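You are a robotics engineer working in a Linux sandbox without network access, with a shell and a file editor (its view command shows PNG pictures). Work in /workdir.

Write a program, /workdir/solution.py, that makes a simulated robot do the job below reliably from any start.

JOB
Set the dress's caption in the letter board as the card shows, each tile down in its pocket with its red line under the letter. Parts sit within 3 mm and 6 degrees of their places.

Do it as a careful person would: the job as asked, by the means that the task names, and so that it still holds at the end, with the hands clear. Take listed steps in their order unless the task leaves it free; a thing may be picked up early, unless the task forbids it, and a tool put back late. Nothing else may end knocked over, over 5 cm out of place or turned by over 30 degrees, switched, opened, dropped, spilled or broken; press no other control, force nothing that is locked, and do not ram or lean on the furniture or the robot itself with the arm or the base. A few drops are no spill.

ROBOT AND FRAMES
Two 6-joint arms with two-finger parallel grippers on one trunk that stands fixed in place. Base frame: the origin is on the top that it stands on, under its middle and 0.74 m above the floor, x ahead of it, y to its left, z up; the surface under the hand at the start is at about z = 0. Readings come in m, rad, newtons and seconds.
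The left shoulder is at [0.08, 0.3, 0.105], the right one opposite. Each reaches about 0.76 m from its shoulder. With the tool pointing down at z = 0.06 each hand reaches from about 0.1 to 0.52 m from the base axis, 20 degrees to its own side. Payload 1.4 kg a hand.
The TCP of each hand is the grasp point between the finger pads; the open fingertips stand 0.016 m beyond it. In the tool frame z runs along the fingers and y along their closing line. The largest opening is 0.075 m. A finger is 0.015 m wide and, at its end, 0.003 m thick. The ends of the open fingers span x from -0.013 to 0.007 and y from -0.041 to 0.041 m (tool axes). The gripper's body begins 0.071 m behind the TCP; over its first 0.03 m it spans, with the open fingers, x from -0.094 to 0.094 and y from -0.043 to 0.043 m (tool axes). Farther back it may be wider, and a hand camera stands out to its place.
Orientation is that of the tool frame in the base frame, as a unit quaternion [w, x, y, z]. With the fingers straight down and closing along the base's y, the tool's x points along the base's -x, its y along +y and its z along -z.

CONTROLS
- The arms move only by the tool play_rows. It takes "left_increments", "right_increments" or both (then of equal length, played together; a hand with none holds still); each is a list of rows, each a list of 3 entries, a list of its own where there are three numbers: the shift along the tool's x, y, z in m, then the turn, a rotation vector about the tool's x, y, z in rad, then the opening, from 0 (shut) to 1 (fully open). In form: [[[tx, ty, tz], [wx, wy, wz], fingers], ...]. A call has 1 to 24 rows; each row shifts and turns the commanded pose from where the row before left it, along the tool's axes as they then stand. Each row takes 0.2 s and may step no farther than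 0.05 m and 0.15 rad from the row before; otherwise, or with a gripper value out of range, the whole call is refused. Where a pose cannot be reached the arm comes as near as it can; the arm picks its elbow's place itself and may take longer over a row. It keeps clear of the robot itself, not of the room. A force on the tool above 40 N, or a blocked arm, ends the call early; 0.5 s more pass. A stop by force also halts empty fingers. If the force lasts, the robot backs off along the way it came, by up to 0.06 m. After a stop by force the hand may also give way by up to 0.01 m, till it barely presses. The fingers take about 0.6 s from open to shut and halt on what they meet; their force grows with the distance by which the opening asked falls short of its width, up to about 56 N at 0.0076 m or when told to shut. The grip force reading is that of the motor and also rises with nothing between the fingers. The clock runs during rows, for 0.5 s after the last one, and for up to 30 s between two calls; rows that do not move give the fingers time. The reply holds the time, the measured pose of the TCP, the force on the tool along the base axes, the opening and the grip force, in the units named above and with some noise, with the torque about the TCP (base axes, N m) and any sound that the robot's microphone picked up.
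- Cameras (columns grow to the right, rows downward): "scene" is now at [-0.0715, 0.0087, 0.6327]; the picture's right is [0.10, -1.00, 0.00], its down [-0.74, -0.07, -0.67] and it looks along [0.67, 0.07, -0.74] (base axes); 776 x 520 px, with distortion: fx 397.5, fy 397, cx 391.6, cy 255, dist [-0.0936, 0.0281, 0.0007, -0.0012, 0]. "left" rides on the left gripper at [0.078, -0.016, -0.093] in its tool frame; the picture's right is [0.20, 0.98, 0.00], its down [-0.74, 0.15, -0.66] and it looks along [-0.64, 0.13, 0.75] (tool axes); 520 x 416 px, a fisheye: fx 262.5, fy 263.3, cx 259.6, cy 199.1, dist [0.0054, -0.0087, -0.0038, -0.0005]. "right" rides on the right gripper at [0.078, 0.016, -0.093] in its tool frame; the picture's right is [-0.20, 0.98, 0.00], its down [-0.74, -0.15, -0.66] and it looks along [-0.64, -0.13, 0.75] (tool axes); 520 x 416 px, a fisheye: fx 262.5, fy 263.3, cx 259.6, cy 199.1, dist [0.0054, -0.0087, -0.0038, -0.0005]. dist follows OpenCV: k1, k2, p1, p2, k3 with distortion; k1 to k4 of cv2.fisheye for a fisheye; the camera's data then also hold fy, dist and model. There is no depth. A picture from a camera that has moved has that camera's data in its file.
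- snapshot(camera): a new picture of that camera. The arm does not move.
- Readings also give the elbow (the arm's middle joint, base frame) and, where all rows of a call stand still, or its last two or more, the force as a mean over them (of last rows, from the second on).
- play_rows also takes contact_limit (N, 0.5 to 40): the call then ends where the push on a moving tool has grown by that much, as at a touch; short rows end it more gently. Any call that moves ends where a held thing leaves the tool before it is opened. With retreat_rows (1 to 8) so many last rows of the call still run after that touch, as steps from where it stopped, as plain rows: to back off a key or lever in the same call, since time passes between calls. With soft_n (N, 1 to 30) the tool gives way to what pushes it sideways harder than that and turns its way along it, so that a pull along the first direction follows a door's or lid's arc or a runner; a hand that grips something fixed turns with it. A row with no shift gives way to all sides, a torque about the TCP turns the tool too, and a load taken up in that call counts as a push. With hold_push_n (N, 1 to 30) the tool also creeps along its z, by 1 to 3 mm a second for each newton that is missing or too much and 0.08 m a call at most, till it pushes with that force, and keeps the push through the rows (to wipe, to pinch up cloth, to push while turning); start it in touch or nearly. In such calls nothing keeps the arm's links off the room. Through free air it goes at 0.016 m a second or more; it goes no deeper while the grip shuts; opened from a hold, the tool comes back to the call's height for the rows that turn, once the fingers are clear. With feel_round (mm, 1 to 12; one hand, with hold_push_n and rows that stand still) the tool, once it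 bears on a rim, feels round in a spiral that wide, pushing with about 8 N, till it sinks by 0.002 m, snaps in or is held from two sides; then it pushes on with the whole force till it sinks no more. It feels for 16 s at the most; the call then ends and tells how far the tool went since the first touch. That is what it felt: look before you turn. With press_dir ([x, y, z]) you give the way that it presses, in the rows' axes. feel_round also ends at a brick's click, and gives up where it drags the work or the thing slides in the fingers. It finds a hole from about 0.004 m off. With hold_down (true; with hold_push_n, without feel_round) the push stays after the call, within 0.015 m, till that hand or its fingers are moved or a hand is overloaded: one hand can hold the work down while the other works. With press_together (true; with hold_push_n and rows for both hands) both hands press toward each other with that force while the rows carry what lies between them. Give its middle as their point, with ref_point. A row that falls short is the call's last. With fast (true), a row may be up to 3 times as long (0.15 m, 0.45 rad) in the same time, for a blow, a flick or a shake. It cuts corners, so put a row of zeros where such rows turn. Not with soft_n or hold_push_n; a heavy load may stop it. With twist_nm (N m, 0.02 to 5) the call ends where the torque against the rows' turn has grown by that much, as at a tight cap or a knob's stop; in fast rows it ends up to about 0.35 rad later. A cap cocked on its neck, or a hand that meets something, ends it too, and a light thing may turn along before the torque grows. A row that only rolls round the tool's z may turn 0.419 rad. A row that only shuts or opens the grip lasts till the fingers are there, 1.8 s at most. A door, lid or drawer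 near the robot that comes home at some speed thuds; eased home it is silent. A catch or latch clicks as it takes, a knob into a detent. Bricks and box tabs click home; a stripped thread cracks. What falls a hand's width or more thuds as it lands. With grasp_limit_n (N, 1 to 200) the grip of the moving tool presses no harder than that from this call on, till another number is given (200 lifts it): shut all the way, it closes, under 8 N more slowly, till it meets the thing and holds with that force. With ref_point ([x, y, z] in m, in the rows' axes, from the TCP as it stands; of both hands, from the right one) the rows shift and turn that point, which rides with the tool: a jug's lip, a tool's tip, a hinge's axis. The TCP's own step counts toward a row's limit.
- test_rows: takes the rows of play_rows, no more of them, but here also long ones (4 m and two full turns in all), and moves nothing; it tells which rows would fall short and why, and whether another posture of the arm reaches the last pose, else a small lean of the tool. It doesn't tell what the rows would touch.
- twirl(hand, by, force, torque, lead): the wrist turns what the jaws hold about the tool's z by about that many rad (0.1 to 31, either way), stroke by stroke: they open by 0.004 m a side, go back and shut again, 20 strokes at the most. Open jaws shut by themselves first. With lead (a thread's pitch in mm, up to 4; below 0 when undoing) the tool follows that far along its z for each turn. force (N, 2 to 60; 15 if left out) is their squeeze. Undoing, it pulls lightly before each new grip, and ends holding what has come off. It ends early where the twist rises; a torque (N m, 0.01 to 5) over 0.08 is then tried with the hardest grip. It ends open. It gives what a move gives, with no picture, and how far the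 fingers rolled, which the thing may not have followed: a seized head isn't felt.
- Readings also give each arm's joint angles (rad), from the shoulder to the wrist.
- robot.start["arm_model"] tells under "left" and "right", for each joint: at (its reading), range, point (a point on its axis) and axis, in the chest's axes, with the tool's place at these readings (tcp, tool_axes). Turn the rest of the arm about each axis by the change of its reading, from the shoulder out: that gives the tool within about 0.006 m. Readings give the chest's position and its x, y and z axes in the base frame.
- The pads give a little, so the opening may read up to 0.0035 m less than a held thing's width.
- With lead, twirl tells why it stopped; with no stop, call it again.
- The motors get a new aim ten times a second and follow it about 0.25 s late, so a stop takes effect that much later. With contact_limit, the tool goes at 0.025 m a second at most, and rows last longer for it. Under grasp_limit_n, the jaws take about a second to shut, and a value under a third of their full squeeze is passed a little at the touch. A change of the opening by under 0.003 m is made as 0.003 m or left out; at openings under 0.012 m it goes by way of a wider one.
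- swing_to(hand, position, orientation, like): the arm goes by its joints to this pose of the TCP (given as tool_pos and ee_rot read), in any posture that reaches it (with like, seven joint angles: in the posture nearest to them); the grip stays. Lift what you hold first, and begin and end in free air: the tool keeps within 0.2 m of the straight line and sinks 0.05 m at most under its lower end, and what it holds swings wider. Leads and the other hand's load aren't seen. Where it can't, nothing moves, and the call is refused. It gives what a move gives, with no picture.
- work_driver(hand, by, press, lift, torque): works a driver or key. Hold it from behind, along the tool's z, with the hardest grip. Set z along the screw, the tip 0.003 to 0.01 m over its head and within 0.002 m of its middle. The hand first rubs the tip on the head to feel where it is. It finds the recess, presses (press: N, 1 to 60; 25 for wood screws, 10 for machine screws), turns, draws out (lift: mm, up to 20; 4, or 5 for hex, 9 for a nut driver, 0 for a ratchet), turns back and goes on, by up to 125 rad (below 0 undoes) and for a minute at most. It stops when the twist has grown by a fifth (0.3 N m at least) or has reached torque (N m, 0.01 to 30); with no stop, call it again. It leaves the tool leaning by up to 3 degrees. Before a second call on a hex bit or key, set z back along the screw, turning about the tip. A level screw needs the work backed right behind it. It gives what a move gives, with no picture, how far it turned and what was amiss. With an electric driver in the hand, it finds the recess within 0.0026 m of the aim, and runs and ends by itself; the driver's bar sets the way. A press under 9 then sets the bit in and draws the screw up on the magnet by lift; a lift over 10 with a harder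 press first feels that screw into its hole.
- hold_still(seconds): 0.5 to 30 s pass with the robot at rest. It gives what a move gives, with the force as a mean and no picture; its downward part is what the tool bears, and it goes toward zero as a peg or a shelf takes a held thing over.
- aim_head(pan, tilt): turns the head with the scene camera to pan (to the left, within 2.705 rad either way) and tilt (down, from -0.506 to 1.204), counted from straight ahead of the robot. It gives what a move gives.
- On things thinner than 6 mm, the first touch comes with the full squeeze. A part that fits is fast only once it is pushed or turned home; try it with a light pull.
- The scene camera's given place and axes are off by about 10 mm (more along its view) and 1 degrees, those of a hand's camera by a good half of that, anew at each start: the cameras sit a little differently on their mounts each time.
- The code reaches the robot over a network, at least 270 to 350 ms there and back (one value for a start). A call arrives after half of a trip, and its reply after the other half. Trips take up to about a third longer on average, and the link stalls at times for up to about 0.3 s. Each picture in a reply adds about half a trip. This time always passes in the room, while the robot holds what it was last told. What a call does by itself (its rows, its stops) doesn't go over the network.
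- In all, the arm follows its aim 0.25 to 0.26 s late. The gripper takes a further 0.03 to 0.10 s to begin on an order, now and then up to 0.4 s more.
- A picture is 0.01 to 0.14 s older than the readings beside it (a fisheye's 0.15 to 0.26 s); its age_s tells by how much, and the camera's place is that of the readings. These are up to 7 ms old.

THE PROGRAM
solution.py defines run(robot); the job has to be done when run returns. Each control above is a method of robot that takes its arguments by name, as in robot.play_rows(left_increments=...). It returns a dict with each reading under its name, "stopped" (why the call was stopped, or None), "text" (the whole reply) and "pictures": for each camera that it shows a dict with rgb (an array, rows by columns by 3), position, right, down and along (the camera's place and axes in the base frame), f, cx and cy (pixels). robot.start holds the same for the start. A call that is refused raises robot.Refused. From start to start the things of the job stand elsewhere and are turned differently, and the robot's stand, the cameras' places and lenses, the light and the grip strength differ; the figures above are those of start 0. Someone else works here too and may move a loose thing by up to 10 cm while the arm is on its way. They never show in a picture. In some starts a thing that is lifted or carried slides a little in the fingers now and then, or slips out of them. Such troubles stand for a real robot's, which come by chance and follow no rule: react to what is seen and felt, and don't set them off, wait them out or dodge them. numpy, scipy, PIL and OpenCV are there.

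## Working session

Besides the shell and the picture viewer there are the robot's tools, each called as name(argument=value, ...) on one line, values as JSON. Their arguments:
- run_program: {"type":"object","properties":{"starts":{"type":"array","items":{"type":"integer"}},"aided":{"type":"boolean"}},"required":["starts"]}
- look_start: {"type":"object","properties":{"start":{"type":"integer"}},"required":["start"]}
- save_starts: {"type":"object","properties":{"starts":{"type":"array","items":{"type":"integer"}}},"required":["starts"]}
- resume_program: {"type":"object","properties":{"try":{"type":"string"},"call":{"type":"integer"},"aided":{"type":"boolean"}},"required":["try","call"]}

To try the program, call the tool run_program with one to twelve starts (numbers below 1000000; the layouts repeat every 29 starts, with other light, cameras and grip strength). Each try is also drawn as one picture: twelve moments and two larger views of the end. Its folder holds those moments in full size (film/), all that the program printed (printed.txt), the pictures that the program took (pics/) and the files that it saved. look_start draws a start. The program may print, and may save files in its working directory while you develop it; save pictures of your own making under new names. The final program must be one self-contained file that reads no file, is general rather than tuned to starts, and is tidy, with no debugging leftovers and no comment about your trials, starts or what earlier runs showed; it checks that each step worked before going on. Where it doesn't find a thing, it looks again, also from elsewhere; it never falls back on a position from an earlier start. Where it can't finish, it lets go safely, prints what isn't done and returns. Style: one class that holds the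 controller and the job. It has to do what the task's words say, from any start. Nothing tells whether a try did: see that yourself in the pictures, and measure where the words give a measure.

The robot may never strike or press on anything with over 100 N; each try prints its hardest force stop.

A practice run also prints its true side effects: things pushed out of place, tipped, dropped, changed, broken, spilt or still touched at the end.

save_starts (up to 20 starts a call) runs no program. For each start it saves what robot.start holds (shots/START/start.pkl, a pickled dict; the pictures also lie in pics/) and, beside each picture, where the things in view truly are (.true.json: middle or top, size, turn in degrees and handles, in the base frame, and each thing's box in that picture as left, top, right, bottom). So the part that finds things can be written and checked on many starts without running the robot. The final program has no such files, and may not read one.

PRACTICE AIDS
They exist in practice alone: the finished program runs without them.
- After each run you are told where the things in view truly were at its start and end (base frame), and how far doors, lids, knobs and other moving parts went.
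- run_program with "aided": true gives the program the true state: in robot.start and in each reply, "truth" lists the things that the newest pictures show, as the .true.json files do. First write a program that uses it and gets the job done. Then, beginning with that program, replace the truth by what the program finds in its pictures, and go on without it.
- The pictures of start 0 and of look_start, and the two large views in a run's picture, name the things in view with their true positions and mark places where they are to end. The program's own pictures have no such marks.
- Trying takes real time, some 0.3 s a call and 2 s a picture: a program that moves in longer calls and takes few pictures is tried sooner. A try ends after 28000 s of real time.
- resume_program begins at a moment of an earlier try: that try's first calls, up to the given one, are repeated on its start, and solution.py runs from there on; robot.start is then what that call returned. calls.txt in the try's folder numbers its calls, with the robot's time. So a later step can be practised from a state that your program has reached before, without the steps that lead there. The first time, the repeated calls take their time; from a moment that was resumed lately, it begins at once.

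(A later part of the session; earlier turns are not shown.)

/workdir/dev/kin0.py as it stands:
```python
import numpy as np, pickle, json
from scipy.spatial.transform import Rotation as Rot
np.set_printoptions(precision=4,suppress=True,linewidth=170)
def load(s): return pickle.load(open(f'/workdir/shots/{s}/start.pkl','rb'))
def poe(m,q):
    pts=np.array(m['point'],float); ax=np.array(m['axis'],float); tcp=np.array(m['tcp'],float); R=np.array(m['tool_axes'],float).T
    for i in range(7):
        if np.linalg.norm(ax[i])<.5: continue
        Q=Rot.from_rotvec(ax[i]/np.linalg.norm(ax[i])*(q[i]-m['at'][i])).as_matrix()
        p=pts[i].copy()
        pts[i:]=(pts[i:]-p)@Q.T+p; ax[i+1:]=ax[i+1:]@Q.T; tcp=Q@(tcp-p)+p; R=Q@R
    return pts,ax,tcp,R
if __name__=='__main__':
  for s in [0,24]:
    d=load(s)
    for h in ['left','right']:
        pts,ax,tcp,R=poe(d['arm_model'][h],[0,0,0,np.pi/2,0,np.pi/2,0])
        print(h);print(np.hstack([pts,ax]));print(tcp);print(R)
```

View /workdir/dev/out/a.png

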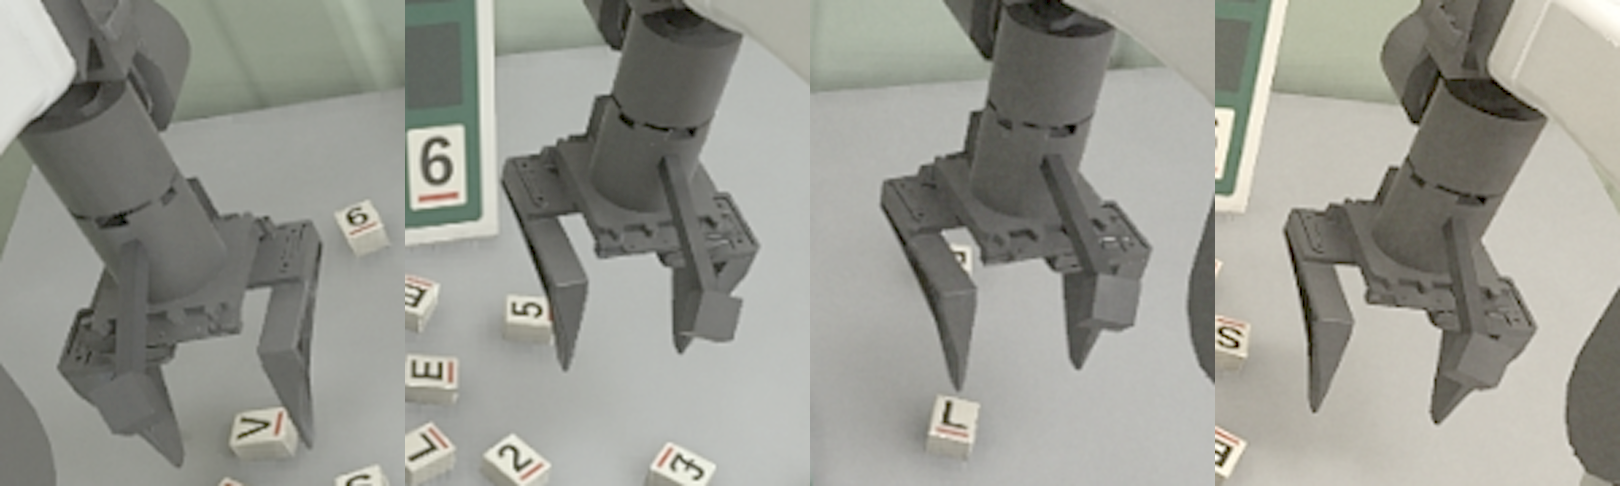

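```bash
cd /workdir; cat > dev/reach.py <<'E'
import numpy as np, json
from kin0 import *
LIM=np.array([[-2.58,2.58],[-1.536,2.059],[0.035,3.054],[-1.536,1.536],[-1.536,1.536],[-2.059,2.059]])
def grasp_R(psi,th):
    return Rot.from_euler('ZY',[psi,-th]).as_matrix()@np.diag([-1.,1,-1])
def ik(side,p,R):
    c=p-R@np.array([0.044,0,0.1663])
    d=c-np.array([0.06,0.3*side,0.105])
    q1=np.arctan2(d[1],d[0]); r=np.hypot(d[0],d[1])-0.02
    M=Rot.from_euler('z',-q1).as_matrix()@R@np.array([[0,0,-1.],[0,1,0],[1,0,0]])
    pitch,yaw,roll=Rot.from_matrix(M).as_euler('YZX')
    wx=r-0.074*np.cos(pitch); wz=d[2]+0.074*np.sin(pitch)
    L1,L2=0.264,np.hypot(.245,.06); D=np.hypot(wx,wz)
    ext=L1+L2-D
    if ext<0: return None,ext
    a=np.arccos((L1*L1+D*D-L2*L2)/(2*L1*D)); b=np.pi-np.arccos((L1*L1+L2*L2-D*D)/(2*L1*L2))
    q2=np.arctan2(wx,wz)-a; q4=b+np.arctan2(.06,.245)
    q5=pitch-(q2+q4-np.pi/2)
    return np.array([q1,q2,q4,q5,yaw,roll]),ext
def ok(side,p,R,m=0.04,e=0.004):
    q,ext=ik(side,p,R)
    return q is not None and ext>e and np.all(q>LIM[:,0]+m) and np.all(q<LIM[:,1]-m)
def mintilt(xy,yaw,zs=(0.028,0.06)):
    out={}
    for side in (1,-1):
        for k in range(4):
            psi=yaw+k*np.pi/2
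            for t in sorted(range(-60,70,2),key=abs):
                R=grasp_R(psi,np.radians(t))
                if all(ok(side,np.array([*xy,z]),R) for z in zs):
                    out[side,k]=t;break
    return out
if __name__=='__main__':
    d=load(0); 
    R=Rot.from_quat(d['right_ee_rot'],scalar_first=True).as_matrix()
    print(ik(-1,np.array(d['right_tool_pos']),R),d['right_joint angles'])
    for s in range(29):
        T=json.load(open(f'/workdir/shots/{s}/pics/000_scene.true.json'))['things']
        b=T[0]; y=np.radians(b['yaw']); u=np.array([np.cos(y),np.sin(y)]); v=np.array([-u[1],u[0]])
        res=[]
        for r,cols in enumerate([range(6),range(5),[0,1,2,4,5,6]]):
            for c in cols:
                p=np.array(b['centre'][:2])+u*(c-3)*0.041+v*(0.045-r*0.056)
                o=mintilt(p,y+np.pi/2); res.append(min(o.values(),key=abs) if o else 99)
        tl=[]
        for t in T[1:]:
            o=mintilt(t['centre'][:2],np.radians(t['yaw']+90),zs=(0.02,0.05)); tl.append(min(o.values(),key=abs) if o else 99)
        print(s,'pockets',res,'tiles',sorted([x for x in tl if x],key=abs))
E
cd dev; time python3 reach.py
```

```text
(array([0.0063, 0.4602, 1.2764, 1.4349, 0.0042, 0.0062]), np.float64(0.06771819757305769)) [0.007, 0.459, 0.0, 1.278, 1.435, 1.567, 0.007]
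0 pockets [-2, -6, -10, -18, -10, -6, 0, 0, -8, 16, -8, 0, 0, 0, 0, 0, 0] tiles [-6, 28, 38]
1 pockets [0, 0, 0, 0, 14, 12, 0, 0, 0, 0, 2, 0, 0, 0, 0, 0, 0] tiles [28, 28]
2 pockets [0, -2, -8, -14, -28, -22, 0, 0, -2, 12, -10, 0, 0, 0, 6, 0, 0] tiles [26, 36]
3 pockets [0, 0, 0, 0, 0, 0, 0, 0, 0, 0, 0, 0, 0, 0, 0, 0, 0] tiles [-4, 4, 20, 26, 28, 44, 48]
4 pockets [0, 0, 0, 6, 14, -12, 0, 0, 0, 0, -6, 0, 0, 0, 0, -2, -22] tiles [16, 18, 22]
5 pockets [30, 36, 38, 32, 28, 24, -8, -12, -16, -10, -4, 0, 10, 14, 0, 0, 0] tiles [-4, 22, 30, 42]
6 pockets [24, 28, 32, 36, -26, -20, 0, -4, -10, -14, 20, 0, 0, 0, 6, 0, 0] tiles [-8, 10, 14, 28]
7 pockets [0, -2, -6, -12, -8, -4, 0, 0, 4, 12, 8, 0, 0, 0, 0, 0, 0] tiles [2, 16, 42, 42]
8 pockets [-4, -8, -14, 16, 0, 0, 26, 32, 34, -22, -16, 40, 44, 46, 34, 30, 28] tiles [12, 48]
9 pockets [-14, -20, -26, 34, 28, 24, 0, 0, -16, -8, -4, 0, 0, 6, 0, 0, 0] tiles [-8, 10, 34, 38, 56]
10 pockets [0, 0, -6, 10, 2, 0, 0, 0, 2, 0, 0, 0, 0, 0, 0, 0, 0] tiles [-8, 24, 38]
11 pockets [0, 0, -4, -8, -12, 18, 0, 0, 0, 0, -2, 0, 0, 0, 0, 0, 0] tiles [14, 34, -34, 48]
12 pockets [20, 22, 26, 30, 34, -30, 0, 0, 0, -6, -10, 0, 0, 0, 10, 6, 0] tiles [-4, 44, 44, 46, 50, 54]
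13 pockets [0, 0, 0, 0, 8, -14, 0, 0, 0, 0, 0, 0, 0, 0, 0, 0, -20] tiles [6, -8, -12, 36, 44]
14 pockets [-2, -6, -12, -16, -10, -6, 0, -2, 12, 14, 0, 0, 0, 0, 0, 0, 0] tiles [-10, -22, 40, 44]
15 pockets [0, 0, 0, -4, 16, -10, 0, 0, 0, 0, 2, 0, 0, 0, 0, 0, 0] tiles [-2, 28, 32]
16 pockets [50, 40, 32, -20, -2, 0, 56, 48, 38, -28, -8, 50, 42, 32, -6, 6, 0] tiles [2, 4, -12, 36, 62]
17 pockets [0, -6, 14, -8, 0, 0, 0, 0, 2, 0, 0, 0, 0, 0, 0, 0, 0] tiles [16, 20, 26]
18 pockets [20, 24, 26, 32, 36, 34, 0, 0, -2, -8, -14, 0, 0, 0, 12, 8, 0] tiles [-6, 8, 38, 48]
19 pockets [20, 24, 26, 32, 36, 34, 0, 0, -2, -8, -14, 0, 0, 0, 12, 8, 0] tiles [4, -18, 22, 58]
20 pockets [0, 0, -4, -10, -16, -12, 0, 0, 0, -4, 14, 0, 0, 0, 2, 0, 0] tiles [-10, 10, 38, 44]
21 pockets [0, 8, 14, -4, 0, 0, 0, 0, 2, 4, 0, 0, 0, 0, 0, 0, 0] tiles [8]
22 pockets [-26, -6, -8, 0, 0, 0, 34, -14, 16, 6, 0, 26, -6, 0, 0, 0, 0] tiles [-8, 14, 16, 46]
23 pockets [0, 0, -4, -10, -16, -12, 0, 0, 0, -4, 14, 0, 0, 0, 2, 0, 0] tiles [-18, 30, 48]
24 pockets [0, 0, 0, -2, 12, 6, 0, 0, 0, 0, 0, 0, 0, 0, 0, 0, 0] tiles [-2, 4, 26, 28, 40]
25 pockets [0, 0, 0, 0, 0, 6, 0, 0, 0, 0, 6, 0, 0, 0, 0, 0, -14] tiles [22, 22]
26 pockets [-2, -6, -10, -18, -10, -6, 0, 0, -8, 16, -8, 0, 0, 0, 0, 0, 0] tiles [20, 32, 46, 46]
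27 pockets [0, 0, -4, -10, -16, -12, 0, 0, 0, -4, 14, 0, 0, 0, 2, 0, 0] tiles [-12, 26, 28, 32, 34, 42]
28 pockets [28, 34, 36, 32, 26, 24, -4, -10, -14, -8, -2, 0, 8, 12, 0, 0, 0] tiles [-2, -6, -12, 26]/workdir/dev/reach.py:16: RuntimeWarning: invalid value encountered in arccos
  a=np.arccos((L1*L1+D*D-L2*L2)/(2*L1*D)); b=np.pi-np.arccos((L1*L1+L2*L2-D*D)/(2*L1*L2))

real	0m24.810s
user	0m24.580s
sys	0m0.054s
```

```bash
cd /workdir; cat > dev/base_exp.py <<'E'
import numpy as np, pickle, time
from scipy.spatial.transform import Rotation as Rot
np.set_printoptions(precision=4,suppress=True,linewidth=170)
def grasp_R(psi,th): return Rot.from_euler('ZY',[psi,-th]).as_matrix()@np.diag([-1.,1,-1])
def quat(R): return [float(v) for v in Rot.from_matrix(R).as_quat(scalar_first=True)]
class X:
    def __init__(s,robot):
        s.r=robot; s.log=[]; s.cmd={}; s.open={'left':1.,'right':1.}; s.last=robot.start; s.log.append(('start',None,robot.start))
    def rec(s,tag,rep):
        s.last=rep; s.log.append((tag,{k:(v[0].copy(),v[1].copy()) for k,v in s.cmd.items()},rep)); return rep
    def pose(s,h):
        return np.array(s.last[h+'_tool_pos']),Rot.from_quat(s.last[h+'_ee_rot'],scalar_first=True).as_matrix()
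    def show(s,h,tag=''):
        p,R=s.pose(h); c=s.cmd.get(h,(p,R))
        print(tag,'t',s.last['t'],'p',p,'err mm',np.round((p-c[0])*1e3,1),'deg',np.round(np.degrees(Rot.from_matrix(R@c[1].T).as_rotvec()),2),'F',s.last[h+'_ft_force'],'w',s.last[h+'_gripper_width'],s.last[h+'_gripper_force'],s.last['stopped'],list(s.last.get('pictures',{})))
    def swing(s,h,p,R,tag='swing'):
        s.cmd[h]=(np.array(p,float),R)
        s.rec(tag,s.r.swing_to(hand=h,position=[float(v) for v in p],orientation=quat(R))); s.show(h,tag)
    def move(s,h,p,R=None,op=None,step=0.03,n=None,still=0,tag='move',**kw):
        p0,R0=s.cmd[h]; R=R0 if R is None else R; p=np.array(p,float)
        if op is not None: s.open[h]=op
        w=Rot.from_matrix(R0.T@R).as_rotvec()
        n=n or int(max(1,np.ceil(np.linalg.norm(p-p0)/step),np.ceil(np.linalg.norm(w)/0.12)))
        rows=[];Rc=R0
        for i in range(n):
            rows.append([list(map(float,Rc.T@(p-p0)/n)),list(map(float,w/n)),s.open[h]]); Rc=Rc@Rot.from_rotvec(w/n).as_matrix()
        rows+=[[[0,0,0],[0,0,0],s.open[h]]]*still
        s.cmd[h]=(p,R)
        for i in range(0,len(rows),24):
            s.rec(tag,s.r.play_rows(**{h+'_increments':rows[i:i+24]},**kw))
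        s.show(h,tag)
    def snap(s,c,tag='snap'): return s.rec(tag,s.r.snapshot(camera=c))
    def save(s): pickle.dump(s.log,open('log.pkl','wb'))
E
cat dev/base_exp.py > solution.py; cat >> solution.py <<'E'
def run(robot):
    x=X(robot); h='left'
    try:
        x.cmd[h]=x.pose(h)
        t0=time.time()
        x.move(h,x.cmd[h][0],tag='zero'); print(x.last['text']); print('real',time.time()-t0)
        x.move(h,x.cmd[h][0],tag='zero2')
        t0=time.time()
        x.swing(h,[0.45,0.05,0.10],grasp_R(0,0)); print(x.last['text']); print('real',time.time()-t0)
        t0=time.time();x.snap(h); print(x.last['text']); print('real',time.time()-t0)
        x.move(h,x.cmd[h][0],tag='zero',still=2)
        for i in range(6): x.move(h,x.cmd[h][0]+[0.001,0,0],tag='+x')
        for i in range(6): x.move(h,x.cmd[h][0]+[0,0.001,0],tag='+y')
        for i in range(6): x.move(h,x.cmd[h][0]+[0,-0.001,0],tag='-y')
        for i in range(4): x.move(h,x.cmd[h][0]+[0,0,0.002],tag='+z')
        x.move(h,[0.47,0.05,0.065],tag='low',still=2); x.snap(h)
        x.move(h,[0.45,0.05,0.07],grasp_R(-np.pi/2,0),op=0.5,tag='side',still=2); x.snap(h)
        x.move(h,[0.45,0.0,0.07],grasp_R(np.pi/3,0),op=0.0,tag='side2',still=2); x.snap(h)
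        x.move(h,[0.53,0.0,0.09],grasp_R(0,0.55),op=0.4,tag='tilt',still=2); x.snap(h)
        x.snap('scene')
    finally: x.save()
E
```

```text
(no output)
```

run_program(starts=[0], aided=true)

```text
start 0: the program crashed; ended at 2 s after 3 calls; force stops 0; side effects: none; picture: runs/004_start0/film.png
truly, at the start (base frame, m): letter board middle [0.48, 0.0, 0.01], turned -90.0 degrees; letter tile middle [0.317, 0.064, 0.01], turned -92.0 degrees; letter tile middle [0.467, -0.334, 0.01], turned 106.0 degrees; letter tile middle [0.428, -0.226, 0.01], turned 10.0 degrees; letter tile middle [0.442, 0.334, 0.01], turned 153.0 degrees; letter tile middle [0.445, -0.398, 0.01], turned -42.0 degrees; letter tile middle [0.422, 0.428, 0.01], turned -55.0 degrees; letter tile middle [0.27, 0.154, 0.01], turned 35.0 degrees; letter tile middle [0.327, -0.011, 0.01], turned 143.0 degrees; letter tile middle [0.483, 0.266, 0.01], turned -24.0 degrees; letter tile middle [0.418, 0.202, 0.01], turned 124.0 degrees; letter tile middle [0.615, -0.286, 0.01], turned -35.0 degrees; letter tile middle [0.576, -0.375, 0.01], turned -124.0 degrees; letter tile middle [0.536, -0.278, 0.01], turned -11.0 degrees; letter tile middle [0.261, -0.254, 0.01], turned -78.0 degrees; letter tile middle [0.644, 0.111, 0.01], turned -12.0 degrees
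truly, at the end (base frame, m): letter board middle [0.48, 0.0, 0.01], turned -90.0 degrees; letter tile middle [0.317, 0.064, 0.01], turned -92.0 degrees; letter tile middle [0.467, -0.334, 0.01], turned 106.0 degrees; letter tile middle [0.428, -0.226, 0.01], turned 10.0 degrees; letter tile middle [0.442, 0.334, 0.01], turned 153.0 degrees; letter tile middle [0.445, -0.398, 0.01], turned -42.0 degrees; letter tile middle [0.422, 0.428, 0.01], turned -55.0 degrees; letter tile middle [0.27, 0.154, 0.01], turned 35.0 degrees; letter tile middle [0.327, -0.011, 0.01], turned 143.0 degrees; letter tile middle [0.483, 0.266, 0.01], turned -24.0 degrees; letter tile middle [0.418, 0.202, 0.01], turned 124.0 degrees; letter tile middle [0.615, -0.286, 0.01], turned -35.0 degrees; letter tile middle [0.576, -0.375, 0.01], turned -124.0 degrees; letter tile middle [0.536, -0.278, 0.01], turned -11.0 degrees; letter tile middle [0.261, -0.254, 0.01], turned -78.0 degrees; letter tile middle [0.644, 0.111, 0.01], turned -12.0 degrees
zero t 0.9 p [0.3979 0.2965 0.1141] err mm [ 0.1 -0.3  0. ] deg [-0.   -0.   -0.11] F [0.4, -0.9, 0.1] w 0.075 0.0 None []
t: 0.9
left_tool_pos: [0.3979, 0.2965, 0.1141]
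left_ee_rot: [-0.01, 0.001, 1.0, -0.002]
left_ft_force: [0.4, -0.9, 0.1]
left_mean force: [-0.31, 0.13, 0.09]
left_ft_torque: [0.03, 0.02, -0.05]
left_gripper_width: 0.075
left_gripper_force: 0.0
left_joint angles: [0.007, 0.449, 0.0, 1.319, 1.391, 1.567, 0.007]
left_elbow: [0.1948, 0.299, 0.343]
right_tool_pos: [0.3976, -0.2967, 0.1214]
right_ee_rot: [-0.015, 0.0, 1.0, 0.002]
right_ft_force: [-0.1, -0.4, -0.4]
right_mean force: [-0.12, 0.09, -0.13]
right_ft_torque: [0.0, 0.04, 0.01]
right_gripper_width: 0.075
right_gripper_force: 0.0
right_joint angles: [0.007, 0.459, 0.0, 1.278, 1.435, 1.567, 0.007]
right_elbow: [0.197, -0.2991, 0.3419]
left joints allow a turn about the tool's z of: [2.094, -2.094]
chest position: [0.0002, 0.0, 0.1051]
chest axes: [[1.0, 0.0, 0.0], [0.0, 1.0, 0.0], [0.0, 0.0, 1.0]]
head pan, tilt: [0.098, 0.836]
real 0.4867990016937256
zero2 t 2.0 p [0.3979 0.2965 0.1141] err mm [ 0.1 -0.3  0. ] deg [-0.   -0.   -0.11] F [0.5, -0.6, -0.6] w 0.075 0.1 None []
Traceback (most recent call last):
  File "solution.py", line 42, in run
    x.swing(h,[0.45,0.05,0.10],grasp_R(0,0)); print(x.last['text']); print('real',time.time()-t0)
    ~~~~~~~^^^^^^^^^^^^^^^^^^^^^^^^^^^^^^^^^
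  File "solution.py", line 18, in swing
    s.rec(tag,s.r.swing_to(hand=h,position=[float(v) for v in p],orientation=quat(R))); s.show(h,tag)
              ~~~~~~~~~~~~^^^^^^^^^^^^^^^^^^^^^^^^^^^^^^^^^^^^^^^^^^^^^^^^^^^^^^^^^^^
Refused: it found no way there; nothing moved
```

```bash
cd /workdir/dev; python3 - <<'E'
from reach import *
for p,psi,th in [([0.45,0.05,0.10],0,0),([0.45,0.07,0.10],0,0.25),([0.47,0.07,0.065],0,0.25),([0.46,0.07,0.07],-np.pi/2,0.1),([0.44,0.05,0.07],np.pi/3,0),([0.53,0.02,0.09],0,0.6)]:
    print(p,ik(1,np.array(p),grasp_R(psi,th)))
E
cd ..; cat dev/base_exp.py > solution.py; cat >> solution.py <<'E'
def run(robot):
    x=X(robot); h='left'
    try:
        x.cmd[h]=x.pose(h)
        t0=time.time()
        x.swing(h,[0.45,0.07,0.10],grasp_R(0,0.25)); print(x.last['text'][:300]); print('real',time.time()-t0)
        t0=time.time();x.snap(h); print(x.last['text'][-200:],list(x.last.keys())); print('real',time.time()-t0)
        x.move(h,x.cmd[h][0],tag='zero',still=2)
        for i in range(6): x.move(h,x.cmd[h][0]+[0.001,0,0],tag='+x')
        for i in range(6): x.move(h,x.cmd[h][0]+[0,0.001,0],tag='+y')
        for i in range(6): x.move(h,x.cmd[h][0]+[0,-0.001,0],tag='-y')
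        for i in range(4): x.move(h,x.cmd[h][0]+[0,0,0.002],tag='+z')
        x.move(h,[0.47,0.07,0.065],tag='low',still=2); x.snap(h)
        x.move(h,[0.46,0.07,0.07],grasp_R(-np.pi/2,0.1),op=0.5,tag='side',still=2); x.snap(h)
        x.move(h,[0.45,0.07,0.08],grasp_R(0,0.2),op=0.5,tag='mid')
        x.move(h,[0.44,0.05,0.07],grasp_R(np.pi/3,0),op=0.0,tag='side2',still=2); x.snap(h)
        x.move(h,[0.53,0.02,0.09],grasp_R(0,0.6),op=0.4,tag='tilt',still=2); x.snap(h)
        x.snap('scene')
    finally: x.save()
E
```

```text
[0.45, 0.05, 0.1] (None, np.float64(-0.019099066959022082))
[0.45, 0.07, 0.1] (array([-0.5312,  0.6922,  0.9754,  1.2573,  0.1257, -0.5175]), np.float64(0.03447255353804973))
[0.47, 0.07, 0.065] (array([-0.5097,  0.7684,  0.9853,  1.1685,  0.121 , -0.4963]), np.float64(0.03539961226923177))
[0.46, 0.07, 0.07] (array([-0.5714,  0.8734,  0.7815,  1.4325, -0.0841,  0.9971]), np.float64(0.018786700609949247))
[0.44, 0.05, 0.07] (array([-0.4851,  0.7639,  0.989 ,  1.3887,  0.    , -1.5323]), np.float64(0.035745978428742))
[0.53, 0.02, 0.09] (array([-0.5964,  0.8119,  0.8805,  0.9342,  0.3227, -0.5107]), np.float64(0.02621560148816038))
```

run_program(starts=[0])

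```text
start 0: the program ran to its end; ended at 46 s after 35 calls; force stops 0; side effects: none; picture: runs/005_start0/film.png
truly, at the start (base frame, m): letter board middle [0.48, 0.0, 0.01], turned -90.0 degrees; letter tile middle [0.317, 0.064, 0.01], turned -92.0 degrees; letter tile middle [0.467, -0.334, 0.01], turned 106.0 degrees; letter tile middle [0.428, -0.226, 0.01], turned 10.0 degrees; letter tile middle [0.442, 0.334, 0.01], turned 153.0 degrees; letter tile middle [0.445, -0.398, 0.01], turned -42.0 degrees; letter tile middle [0.422, 0.428, 0.01], turned -55.0 degrees; letter tile middle [0.27, 0.154, 0.01], turned 35.0 degrees; letter tile middle [0.327, -0.011, 0.01], turned 143.0 degrees; letter tile middle [0.483, 0.266, 0.01], turned -24.0 degrees; letter tile middle [0.418, 0.202, 0.01], turned 124.0 degrees; letter tile middle [0.615, -0.286, 0.01], turned -35.0 degrees; letter tile middle [0.576, -0.375, 0.01], turned -124.0 degrees; letter tile middle [0.536, -0.278, 0.01], turned -11.0 degrees; letter tile middle [0.261, -0.254, 0.01], turned -78.0 degrees; letter tile middle [0.644, 0.111, 0.01], turned -12.0 degrees
truly, at the end (base frame, m): letter board middle [0.48, 0.0, 0.01], turned -90.0 degrees; letter tile middle [0.317, 0.064, 0.01], turned -92.0 degrees; letter tile middle [0.467, -0.334, 0.01], turned 106.0 degrees; letter tile middle [0.428, -0.226, 0.01], turned 10.0 degrees; letter tile middle [0.445, -0.398, 0.01], turned -42.0 degrees; letter tile middle [0.422, 0.428, 0.01], turned -55.0 degrees; letter tile middle [0.27, 0.154, 0.01], turned 35.0 degrees; letter tile middle [0.327, -0.011, 0.01], turned 143.0 degrees; letter tile middle [0.483, 0.266, 0.01], turned -24.0 degrees; letter tile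 middle [0.418, 0.202, 0.01], turned 124.0 degrees; letter tile middle [0.615, -0.286, 0.01], turned -35.0 degrees; letter tile middle [0.576, -0.375, 0.01], turned -124.0 degrees; letter tile middle [0.536, -0.278, 0.01], turned -11.0 degrees; letter tile middle [0.261, -0.254, 0.01], turned -78.0 degrees; letter tile middle [0.644, 0.111, 0.01], turned -12.0 degrees; letter tile middle [0.281, -0.154, 0.01], turned -106.0 degrees
3 -0.27 -0.03] F [-2.2, 1.8, -0.5] w 0.075 0.1 None []
+y t 11.8 p [0.4555 0.0703 0.1023] err mm [-0.5 -1.7  2.3] deg [-0.23 -0.15 -0.03] F [-1.5, 1.3, -1.5] w 0.075 0.0 None []
+y t 12.9 p [0.4557 0.0706 0.1023] err mm [-0.3 -2.4  2.3] deg [-0.23 -0.15 -0.03] F [-0.4, 0.1, 0.9] w 0.075 0.1 None []
+y t 14.0 p [0.4555 0.0722 0.1006] err mm [-0.5 -1.8  0.6] deg [-0.11  0.07 -0.01] F [0.1, -0.7, 0.1] w 0.075 0.1 None []
+y t 15.1 p [0.4557 0.0729 0.0993] err mm [-0.3 -2.1 -0.7] deg [-0.1   0.07 -0.13] F [0.8, -0.1, 0.4] w 0.075 0.1 None []
+y t 16.2 p [0.4557 0.0735 0.0995] err mm [-0.3 -2.5 -0.5] deg [ 0.01  0.07 -0.11] F [1.0, -1.0, 1.3] w 0.075 0.0 None []
-y t 17.2 p [0.4557 0.0735 0.0995] err mm [-0.3 -1.5 -0.5] deg [ 0.01  0.07 -0.11] F [0.0, -1.4, 0.5] w 0.075 0.1 None []
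-y t 18.3 p [0.4555 0.0733 0.0995] err mm [-0.5 -0.7 -0.5] deg [ 0.01  0.07 -0.11] F [0.8, -1.1, 0.5] w 0.075 0.0 None []
-y t 19.3 p [0.4554 0.0728 0.0994] err mm [-0.6 -0.2 -0.6] deg [ 0.03  0.07 -0.23] F [-0.9, 0.5, 0.1] w 0.075 0.0 None []
-y t 20.4 p [0.4551 0.0719 0.0992] err mm [-0.9 -0.1 -0.8] deg [ 0.04  0.07 -0.34] F [-0.9, -0.7, 0.4] w 0.075 0.0 None []
-y t 21.5 p [0.4558 0.0717 0.1005] err mm [-0.2  0.7  0.5] deg [-0.09 -0.04 -0.24] F [-1.5, 1.0, -0.2] w 0.075 0.1 None []
-y t 22.8 p [0.4562 0.0713 0.1009] err mm [0.2 1.3 0.9] deg [-0.34 -0.15 -0.04] F [4.8, -3.4, 1.6] w 0.075 0.1 None []
+z t 23.9 p [0.4553 0.0705 0.1027] err mm [-0.7  0.5  0.7] deg [-0.21 -0.04 -0.14] F [-1.4, 1.4, -0.7] w 0.075 0.0 None []
+z t 24.9 p [0.4557 0.0702 0.1052] err mm [-0.3  0.2  1.2] deg [-0.21 -0.15 -0.14] F [-2.8, 1.6, -1.5] w 0.075 0.1 None []
+z t 26.0 p [0.4558 0.0703 0.1077] err mm [-0.2  0.3  1.7] deg [-0.33 -0.15 -0.16] F [-2.1, 2.5, 0.1] w 0.075 0.0 None []
+z t 27.1 p [0.456  0.0708 0.1093] err mm [0.  0.8 1.3] deg [-0.34 -0.15 -0.04] F [-8.3, 4.4, -4.6] w 0.075 0.1 None []
low t 28.8 p [0.4673 0.069  0.065 ] err mm [-2.7 -1.   0. ] deg [-0.1  -0.04 -0.13] F [-7.7, 5.1, -2.9] w 0.075 0.0 None []
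side t 33.4 p [0.4598 0.0703 0.0688] err mm [-0.2  0.3 -1.2] deg [ 0.13  0.08 -0.  ] F [8.1, -4.3, 2.7] w 0.038 0.1 None []
mid t 37.6 p [0.4493 0.0681 0.0774] err mm [-0.7 -1.9 -2.6] deg [-0.07  0.21 -0.47] F [7.9, -4.5, 2.2] w 0.038 0.2 None []
side2 t 40.7 p [0.4401 0.0497 0.0675] err mm [ 0.1 -0.3 -2.5] deg [ 0.3   0.17 -0.16] F [1.9, -1.5, 0.5] w 0.0 43.6 None []
tilt t 44.6 p [0.5303 0.0202 0.086 ] err mm [ 0.3  0.2 -4. ] deg [0.22 0.44 0.07] F [2.4, -0.9, 0.9] w 0.03 0.1 None []
```

```bash
cd /workdir; ls runs/005_start0 runs/005_start0/pics; head -32 runs/005_start0/printed.txt | cut -c1-600; cat > dev/show.py <<'E'
import sys,cv2,numpy as np,glob
fs=sys.argv[2:]; n=int(sys.argv[1])
ims=[cv2.imread(f) for f in fs]
H=max(i.shape[0] for i in ims); W=max(i.shape[1] for i in ims)
out=[]
for f,i in zip(fs,ims):
    c=np.zeros((H,W,3),np.uint8); c[:i.shape[0],:i.shape[1]]=i; cv2.putText(c,f.split('/')[-1],(2,14),0,0.5,(0,0,255),1); out.append(c)
while len(out)%n: out.append(np.zeros((H,W,3),np.uint8))
cv2.imwrite('/workdir/dev/out/a.png',np.vstack([np.hstack(out[k:k+n]) for k in range(0,len(out),n)]))
E
python3 dev/show.py 3 runs/005_start0/pics/*left.png
```

```text
runs/005_start0:
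calls.txt
film
film.png
log.pkl
pics
printed.txt
solution.py

runs/005_start0/pics:
000_left.json
000_left.png
000_right.json
000_right.png
000_scene.json
000_scene.png
002_left.json
002_left.png
032_left.json
032_left.png
035_left.json
035_left.png
039_left.json
039_left.png
041_left.json
041_left.png
042_scene.json
042_scene.png
swing t 1.3 p [0.4483 0.066  0.1021] err mm [-1.7 -4.   2.1] deg [-0.5  -0.04 -0.64] F [-7.6, 5.2, -4.3] w 0.075 0.1 None []
t: 1.3
left_tool_pos: [0.4483, 0.066, 0.1021]
left_ee_rot: [0.125, 0.005, 0.992, -0.005]
left_ft_force: [-7.6, 5.2, -4.3]
left_ft_torque: [-0.08, -0.01, -0.07]
left_gripper_width: 0.075
left_gripper_force: 0.1
left_joint angles: [0.538, 0.688, 0.0, 0.974, 1.257, 1.689, 0.515]
left_elbow: [0.2209, 0.
real 0.7765369415283203
taken ['stopped', 'text', 'taken', 'pictures']
real 0.8904767036437988
zero t 3.3 p [0.4491 0.0677 0.1024] err mm [-0.9 -2.3  2.4] deg [-0.41 -0.27 -0.4 ] F [-1.6, 0.6, 0.5] w 0.075 0.1 None []
+x t 4.3 p [0.4497 0.0688 0.1023] err mm [-1.3 -1.2  2.3] deg [-0.31 -0.15 -0.27] F [0.5, -0.5, -0.4] w 0.075 0.1 None []
+x t 5.4 p [0.4503 0.0699 0.1017] err mm [-1.7 -0.1  1.7] deg [-0.33 -0.04 -0.16] F [-2.3, 1.0, -0.7] w 0.075 0.0 None []
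+x t 6.4 p [0.4514 0.0689 0.101 ] err mm [-1.6 -1.1  1. ] deg [-0.33 -0.04 -0.16] F [-2.1, 0.9, -1.6] w 0.075 0.1 None []
+x t 7.5 p [0.4528 0.0686 0.1014] err mm [-1.2 -1.4  1.4] deg [-0.23 -0.15 -0.03] F [-2.1, 1.7, -0.5] w 0.075 0.0 None []
+x t 8.6 p [0.4543 0.0691 0.1017] err mm [-0.7 -0.9  1.7] deg [-0.23 -0.15 -0.03] F [-8.0, 4.7, -2.9] w 0.075 0.1 None []
+x t 9.7 p [0.4546 0.0682 0.1017] err mm [-1.4 -1.8  1.7] deg [-0.33 -0.15 -0.16] F [-8.5, 4.3, -2.9] w 0.075 0.0 None []
+y t 10.8 p [0.4553 0.07   0.1017] err mm [-0.7 -1.   1.7] deg [-0.23 -0.27 -0.03] F [-2.2, 1.8, -0.5] w 0.075 0.1 None []
+y t 11.8 p [0.4555 0.0703 0.1023] err mm [-0.5 -1.7  2.3] deg [-0.23 -0.15 -0.03] F [-1.5, 1.3, -1.5] w 0.075 0.0 None []
+y t 12.9 p [0.4557 0.0706 0.1023] err mm [-0.3 -2.4  2.3] deg [-0.23 -0.15 -0.03] F [-0.4, 0.1, 0.9] w 0.075 0.1 None []
+y t 14.0 p [0.4555 0.0722 0.1006] err mm [-0.5 -1.8  0.6] deg [-0.11  0.07 -0.01] F [0.1, -0.7, 0.1] w 0.075 0.1 None []
+y t 15.1 p [0.4557 0.0729 0.0993] err mm [-0.3 -2.1 -0.7] deg [-0.1   0.07 -0.13] F [0.8, -0.1, 0.4] w 0.075 0.1 None []
+y t 16.2 p [0.4557 0.0735 0.0995] err mm [-0.3 -2.5 -0.5] deg [ 0.01  0.07 -0.11] F [1.0, -1.0, 1.3] w 0.075 0.0 None []
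-y t 17.2 p [0.4557 0.0735 0.0995] err mm [-0.3 -1.5 -0.5] deg [ 0.01  0.07 -0.11] F [0.0, -1.4, 0.5] w 0.075 0.1 None []
-y t 18.3 p [0.4555 0.0733 0.0995] err mm [-0.5 -0.7 -0.5] deg [ 0.01  0.07 -0.11] F [0.8, -1.1, 0.5] w 0.075 0.0 None []
-y t 19.3 p [0.4554 0.0728 0.0994] err mm [-0.6 -0.2 -0.6] deg [ 0.03  0.07 -0.23] F [-0.9, 0.5, 0.1] w 0.075 0.0 None []
-y t 20.4 p [0.4551 0.0719 0.0992] err mm [-0.9 -0.1 -0.8] deg [ 0.04  0.07 -0.34] F [-0.9, -0.7, 0.4] w 0.075 0.0 None []
-y t 21.5 p [0.4558 0.0717 0.1005] err mm [-0.2  0.7  0.5] deg [-0.09 -0.04 -0.24] F [-1.5, 1.0, -0.2] w 0.075 0.1 None []
-y t 22.8 p [0.4562 0.0713 0.1009] err mm [0.2 1.3 0.9] deg [-0.34 -0.15 -0.04] F [4.8, -3.4, 1.6] w 0.075 0.1 None []
```

View /workdir/dev/out/a.png

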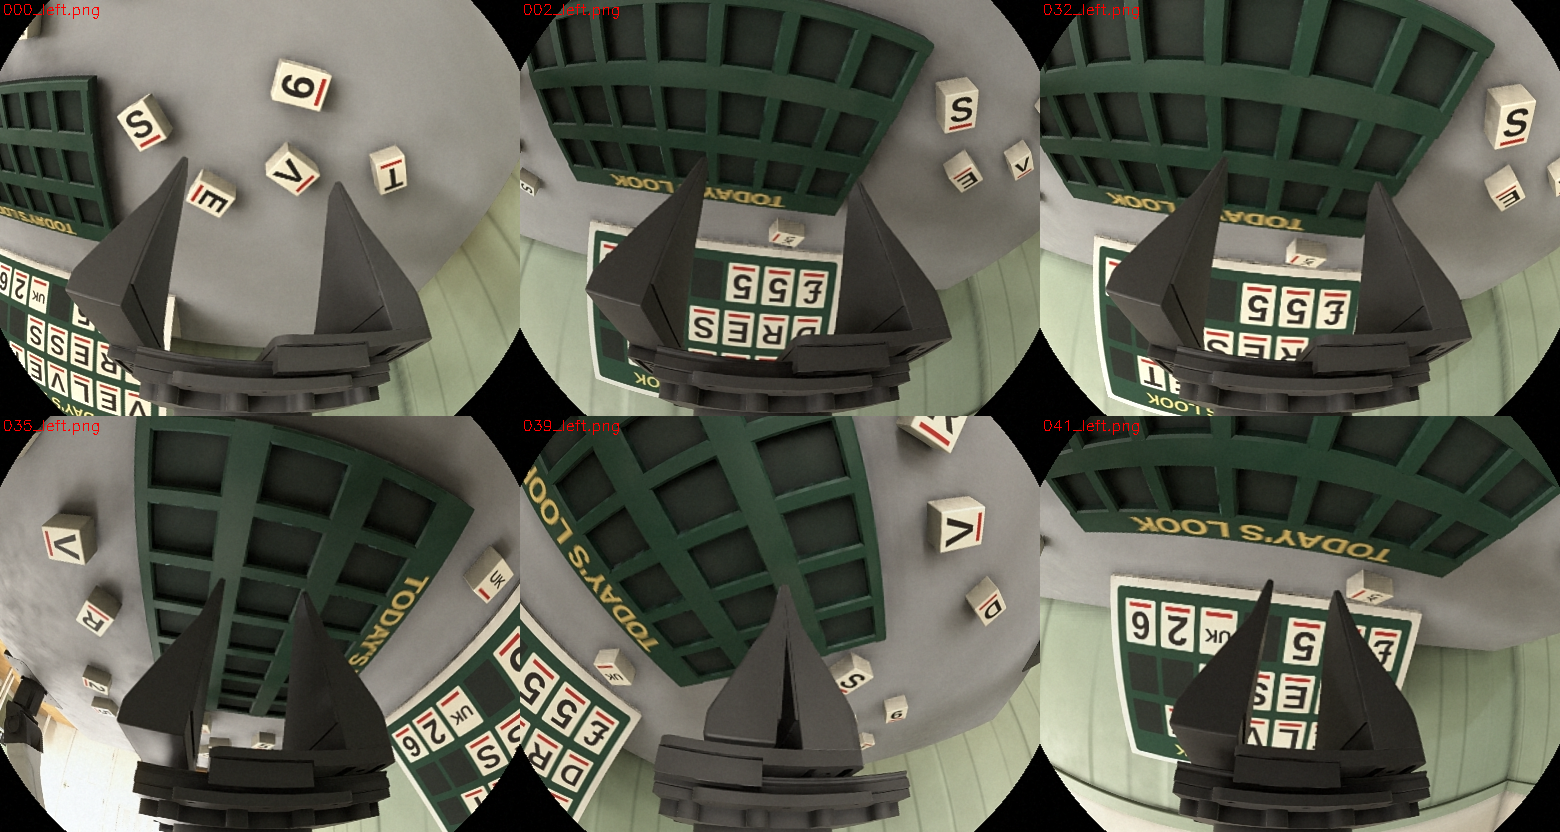

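```bash
cd /workdir; python3 - <<'E'
import cv2,numpy as np
a=cv2.imread('runs/005_start0/pics/035_left.png')[0:260,120:500]
b=cv2.imread('runs/005_start0/pics/032_left.png')[0:260,120:500]
f=lambda a:np.clip(cv2.resize(a,None,fx=2.2,fy=2.2,interpolation=cv2.INTER_CUBIC)*2.8,0,255).astype(np.uint8)
def g(a):
    a=cv2.GaussianBlur(a.astype(np.float32),(0,0),0.8); c=(a[...,1]-a[...,2])/(a.sum(-1)/3+8)
    return cv2.cvtColor(np.clip(cv2.resize(c,None,fx=2.2,fy=2.2,interpolation=cv2.INTER_CUBIC)*350+30,0,255).astype(np.uint8),cv2.COLOR_GRAY2BGR)
cv2.imwrite('dev/out/a.png',np.vstack([np.hstack([f(a),f(b)]),np.hstack([g(a),g(b)])]))
E
```

```text
(no output)
```

View /workdir/dev/out/a.png

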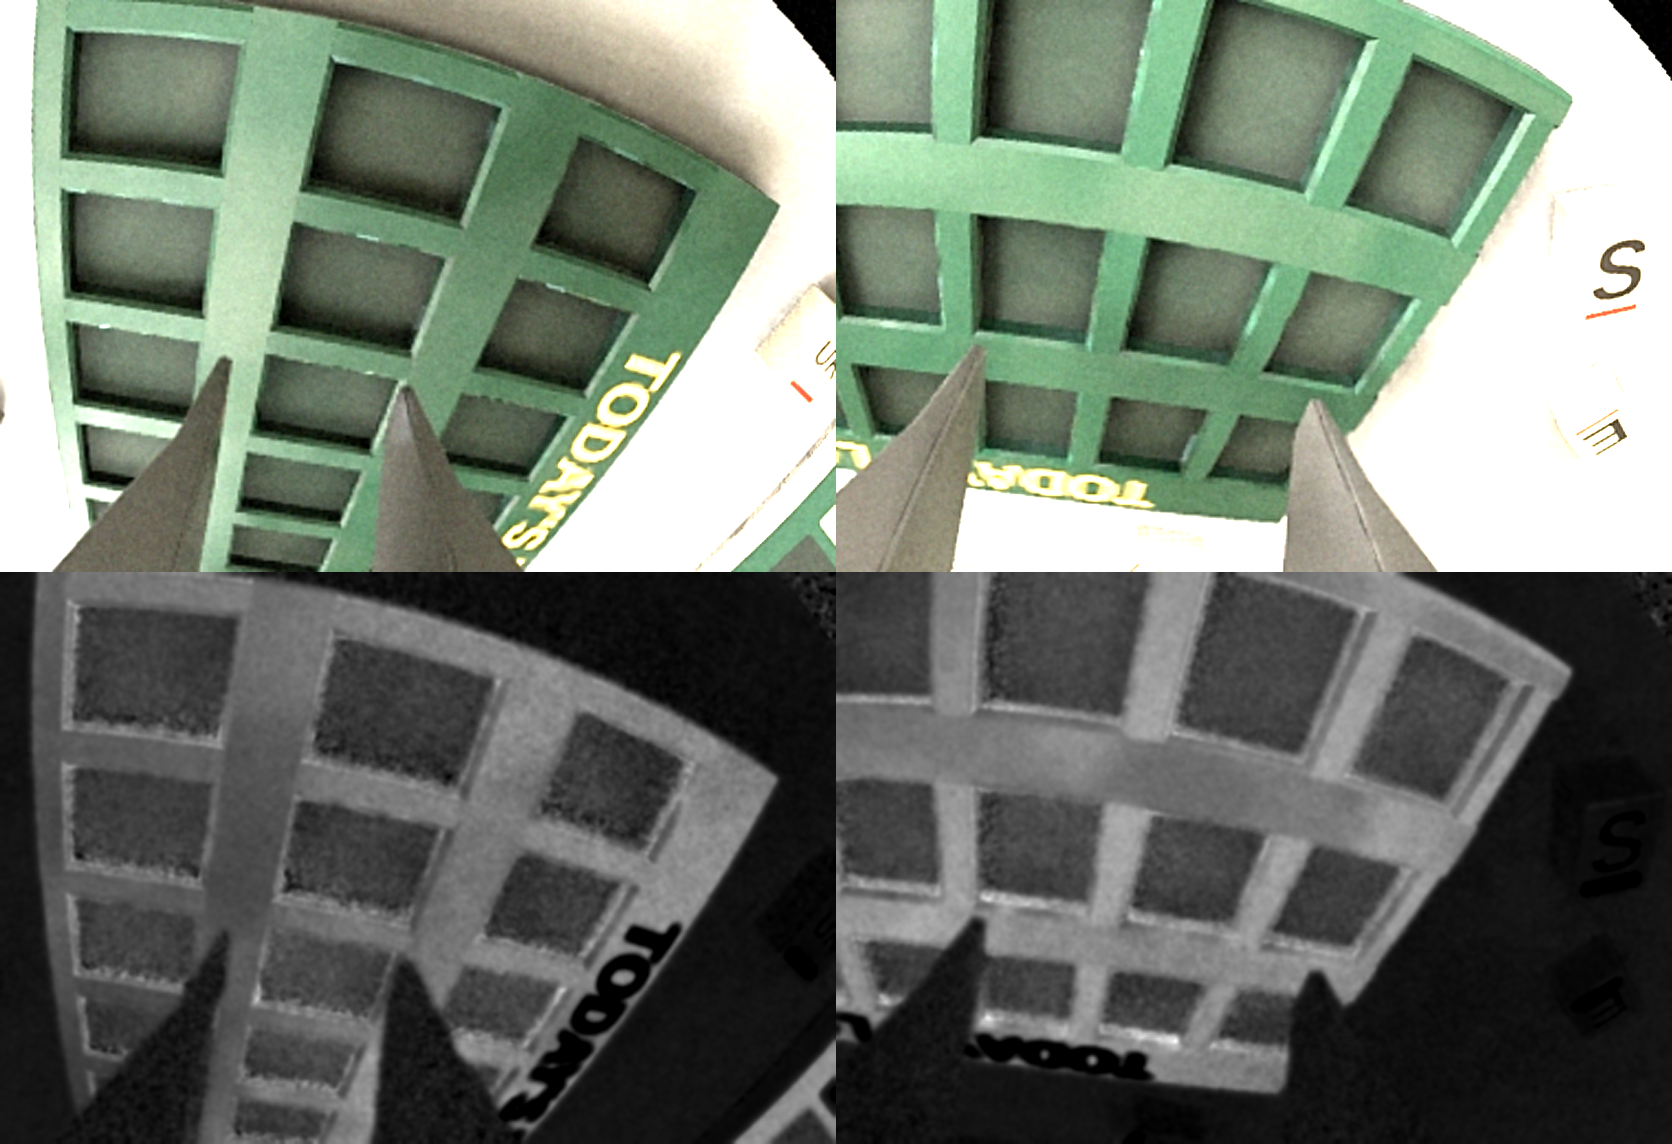

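```bash
cd /workdir; fc-list 2>/dev/null | head -5; cat > dev/v0.py <<'E'
import numpy as np, cv2, pickle
from scipy.spatial.transform import Rotation as Rot
from scipy.optimize import least_squares
from scipy import ndimage as ndi
np.set_printoptions(precision=4,suppress=True,linewidth=170)
class Cam:
    def __init__(s,p):
        s.rgb=p['rgb']; s.p=np.array(p['position'],float); R=np.array([p['right'],p['down'],p['along']],float).T
        u,_,vt=np.linalg.svd(R); s.R=u@vt
        s.f=np.array([p['f'],p['fy']]); s.c=np.array([p['cx'],p['cy']]); s.d=np.array(p['dist'],float); s.fish=p['model']=='fisheye'
    def pc(s,X):
        if s.fish:
            r=np.hypot(X[...,0],X[...,1])+1e-12; t=np.arctan2(r,X[...,2]); t2=t*t; d=s.d
            k=t*(1+t2*(d[0]+t2*(d[1]+t2*(d[2]+t2*d[3]))))/r
            return X[...,:2]*k[...,None]*s.f+s.c
        x=X[...,0]/X[...,2]; y=X[...,1]/X[...,2]; r2=x*x+y*y; k1,k2,p1,p2,k3=s.d; k=1+r2*(k1+r2*(k2+r2*k3))
        return np.stack([x*k+2*p1*x*y+p2*(r2+2*x*x),y*k+p1*(r2+2*y*y)+2*p2*x*y],-1)*s.f+s.c
    def proj(s,P,p=None,R=None): return s.pc((P-(s.p if p is None else p))@(s.R if R is None else R))
    def rays(s,uv):
        a=np.ascontiguousarray(uv,float).reshape(-1,1,2); K=np.array([[s.f[0],0,s.c[0]],[0,s.f[1],s.c[1]],[0,0,1]])
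        if s.fish:
            m=(a[:,0]-s.c)/s.f; td=np.hypot(*m.T)+1e-12; t=td.copy(); d=s.d
            for _ in range(8): t2=t*t; t=td/(1+t2*(d[0]+t2*(d[1]+t2*(d[2]+t2*d[3]))))
            return np.column_stack([m*(np.sin(t)/td)[:,None],np.cos(t)])
        m=cv2.undistortPoints(a,K,s.d)[:,0]; v=np.column_stack([m,np.ones(len(m))]); return v/np.linalg.norm(v,axis=1)[:,None]
def samp(im,uv): 
    sh=uv.shape[:-1]; m=uv.reshape(-1,2)
    return ndi.map_coordinates(im,[m[:,1],m[:,0]],order=1,mode='nearest').reshape(sh)
def green(rgb,s=0.8):
    a=cv2.GaussianBlur(rgb.astype(np.float32),(0,0),s); return (a[...,1]-a[...,0])/(a.mean(-1)+8)
E
cat > dev/calib_board.py <<'E'
from v0 import *
log=pickle.load(open('/workdir/runs/005_start0/log.pkl','rb'))
cams=[Cam(r['pictures']['left']) for t,c,r in log[1:] if 'left' in r.get('pictures',{})]
Rb=Rot.from_euler('z',-90,degrees=True).as_matrix(); pb=np.array([.48,0,0])
# px py v0 w l zf zt ch  W L
g0=np.array([.042,.056,.045,.032,.040,.012,.0015,0,0,0,0])
def label(g,p,d):
    # signed distance (m) inside green, for rays p+t d in board frame
    px,py,v0,w,l,zf,ch=g[:7]; zt=.019
    def hit(z): t=(z-p[2])/np.minimum(d[:,2],-1e-3); return p[:2]+d[:,:2]*t[:,None]
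    A=hit(zt);B=hit(zt-ch);C=hit(zf);D=hit(0)
    c=np.column_stack([np.clip(np.round(B[:,0]/px),-3,3)*px,v0-np.clip(np.round((v0-B[:,1])/py),0,2)*py])
    ins=lambda Q,c,a,b:np.minimum(a/2-abs(Q[:,0]-c[...,0]),b/2-abs(Q[:,1]-c[...,1]))
    floor=np.minimum(np.minimum(ins(A,c,w+2*ch,l+2*ch),ins(B,c,w,l)),ins(C,c,w,l))
    out=np.maximum(ins(A,np.zeros(2),.302+g[7],.2+g[8]),ins(D,np.zeros(2),.302+g[7],.2+g[8]))
    return floor,out,A
D=[]
for c in cams:
    yy,xx=np.mgrid[0:300:2,10:510:2]; uv=np.column_stack([xx.ravel(),yy.ravel()]).astype(float)
    G=green(c.rgb); ok=(c.rgb.sum(-1)>12)[yy,xx].ravel()
    D.append((c,uv[ok],c.rays(uv[ok]),G))
def pose(c,x): return Rb.T@(c.p+x[:3]-pb), Rb.T@Rot.from_rotvec(x[3:]).as_matrix()@c.R
def res(g,x,k,s):
    c,uv,ry,G=D[k]; p,R=pose(c,x); d=ry@R.T
    fl,out,A=label(g,p,d); m=0.5+0.5*np.tanh(np.minimum(-fl,out)/s)
    return (m-OB[k])*(d[:,2]<-.15)
X=[np.zeros(6) for _ in cams]
for s,b in [(.006,6),(.003,3),(.001,1)]:
    OB=[samp(cv2.GaussianBlur(np.clip((G-0.15)/0.2,0,1),(0,0),b),uv) for c,uv,ry,G in D]
    for k in range(len(cams)):
        X[k]=least_squares(lambda x:res(g0,x,k,s),X[k],x_scale=[.01]*3+[.05]*3,diff_step=None,loss='soft_l1',f_scale=.3).x
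for s in [.0008,.0005]:
    f=lambda z:np.concatenate([res(z[:11],z[11+6*k:17+6*k],k,s) for k in range(len(cams))]+[z[7:11]*1e5])
    z=least_squares(f,np.concatenate([g0]+X),x_scale=.003,loss='soft_l1',f_scale=.3,max_nfev=25).x
    g0=z[:11];X=list(z[11:].reshape(-1,6)); print(g0*1e3)
ims=[]
for k,c in enumerate(cams):
    print(X[k][:3]*1e3,np.degrees(X[k][3:]))
    p,R=pose(c,X[k])
    gu,gv=np.meshgrid(np.arange(-.16,.16,.0004),np.arange(.11,-.11,-.0004))
    uv=c.proj(np.stack([gu,gv,gu*0+.019],-1),p,R).astype(np.float32)
    im=np.clip(cv2.remap(c.rgb,uv[...,0],uv[...,1],cv2.INTER_CUBIC)*2.5,0,255).astype(np.uint8)[...,::-1].copy()
    T=lambda u,v:(int(round((u+.16)/.0004)),int(round((.11-v)/.0004)))
    px,py,v0,w,l=g0[:5]
    for i in range(-3,4):
        for j in range(3): cv2.rectangle(im,T(i*px-w/2,v0-j*py-l/2),T(i*px+w/2,v0-j*py+l/2),(0,0,255),1)
    cv2.rectangle(im,T(-.151,-.1),T(.151,.1),(0,0,255),1); ims.append(im)
cv2.imwrite('out/a.png',np.vstack([np.hstack(ims[:2]),np.hstack(ims[2:4])]))
pickle.dump((g0,X),open('out/cb.pkl','wb'))
E
cd dev; time python3 calib_board.py
```

```text
[42.6511 61.2555 50.3713 32.9084 40.1    18.1935 -0.1583  0.0014 -0.0031  0.      0.    ]
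[42.7346 61.4003 50.6759 32.9213 39.7396 18.6983 -0.0981  0.0015 -0.0032  0.      0.    ]
[-2.8372  1.7613  1.1627] [ 1.1578  0.2997 -0.0894]
[-2.0791  2.0499 -0.1649] [ 1.4331 -0.1773 -0.0944]
[-1.1603  5.6916  8.221 ] [ 1.338   1.7472 -0.109 ]
[-3.8281  0.9936 -3.5057] [ 1.9607 -0.794  -0.2203]
[-0.4518  5.0908 -5.6655] [ 1.9352 -1.6405 -0.3357]
real	1m10.474s
user	1m38.053s
sys	0m4.645s
```

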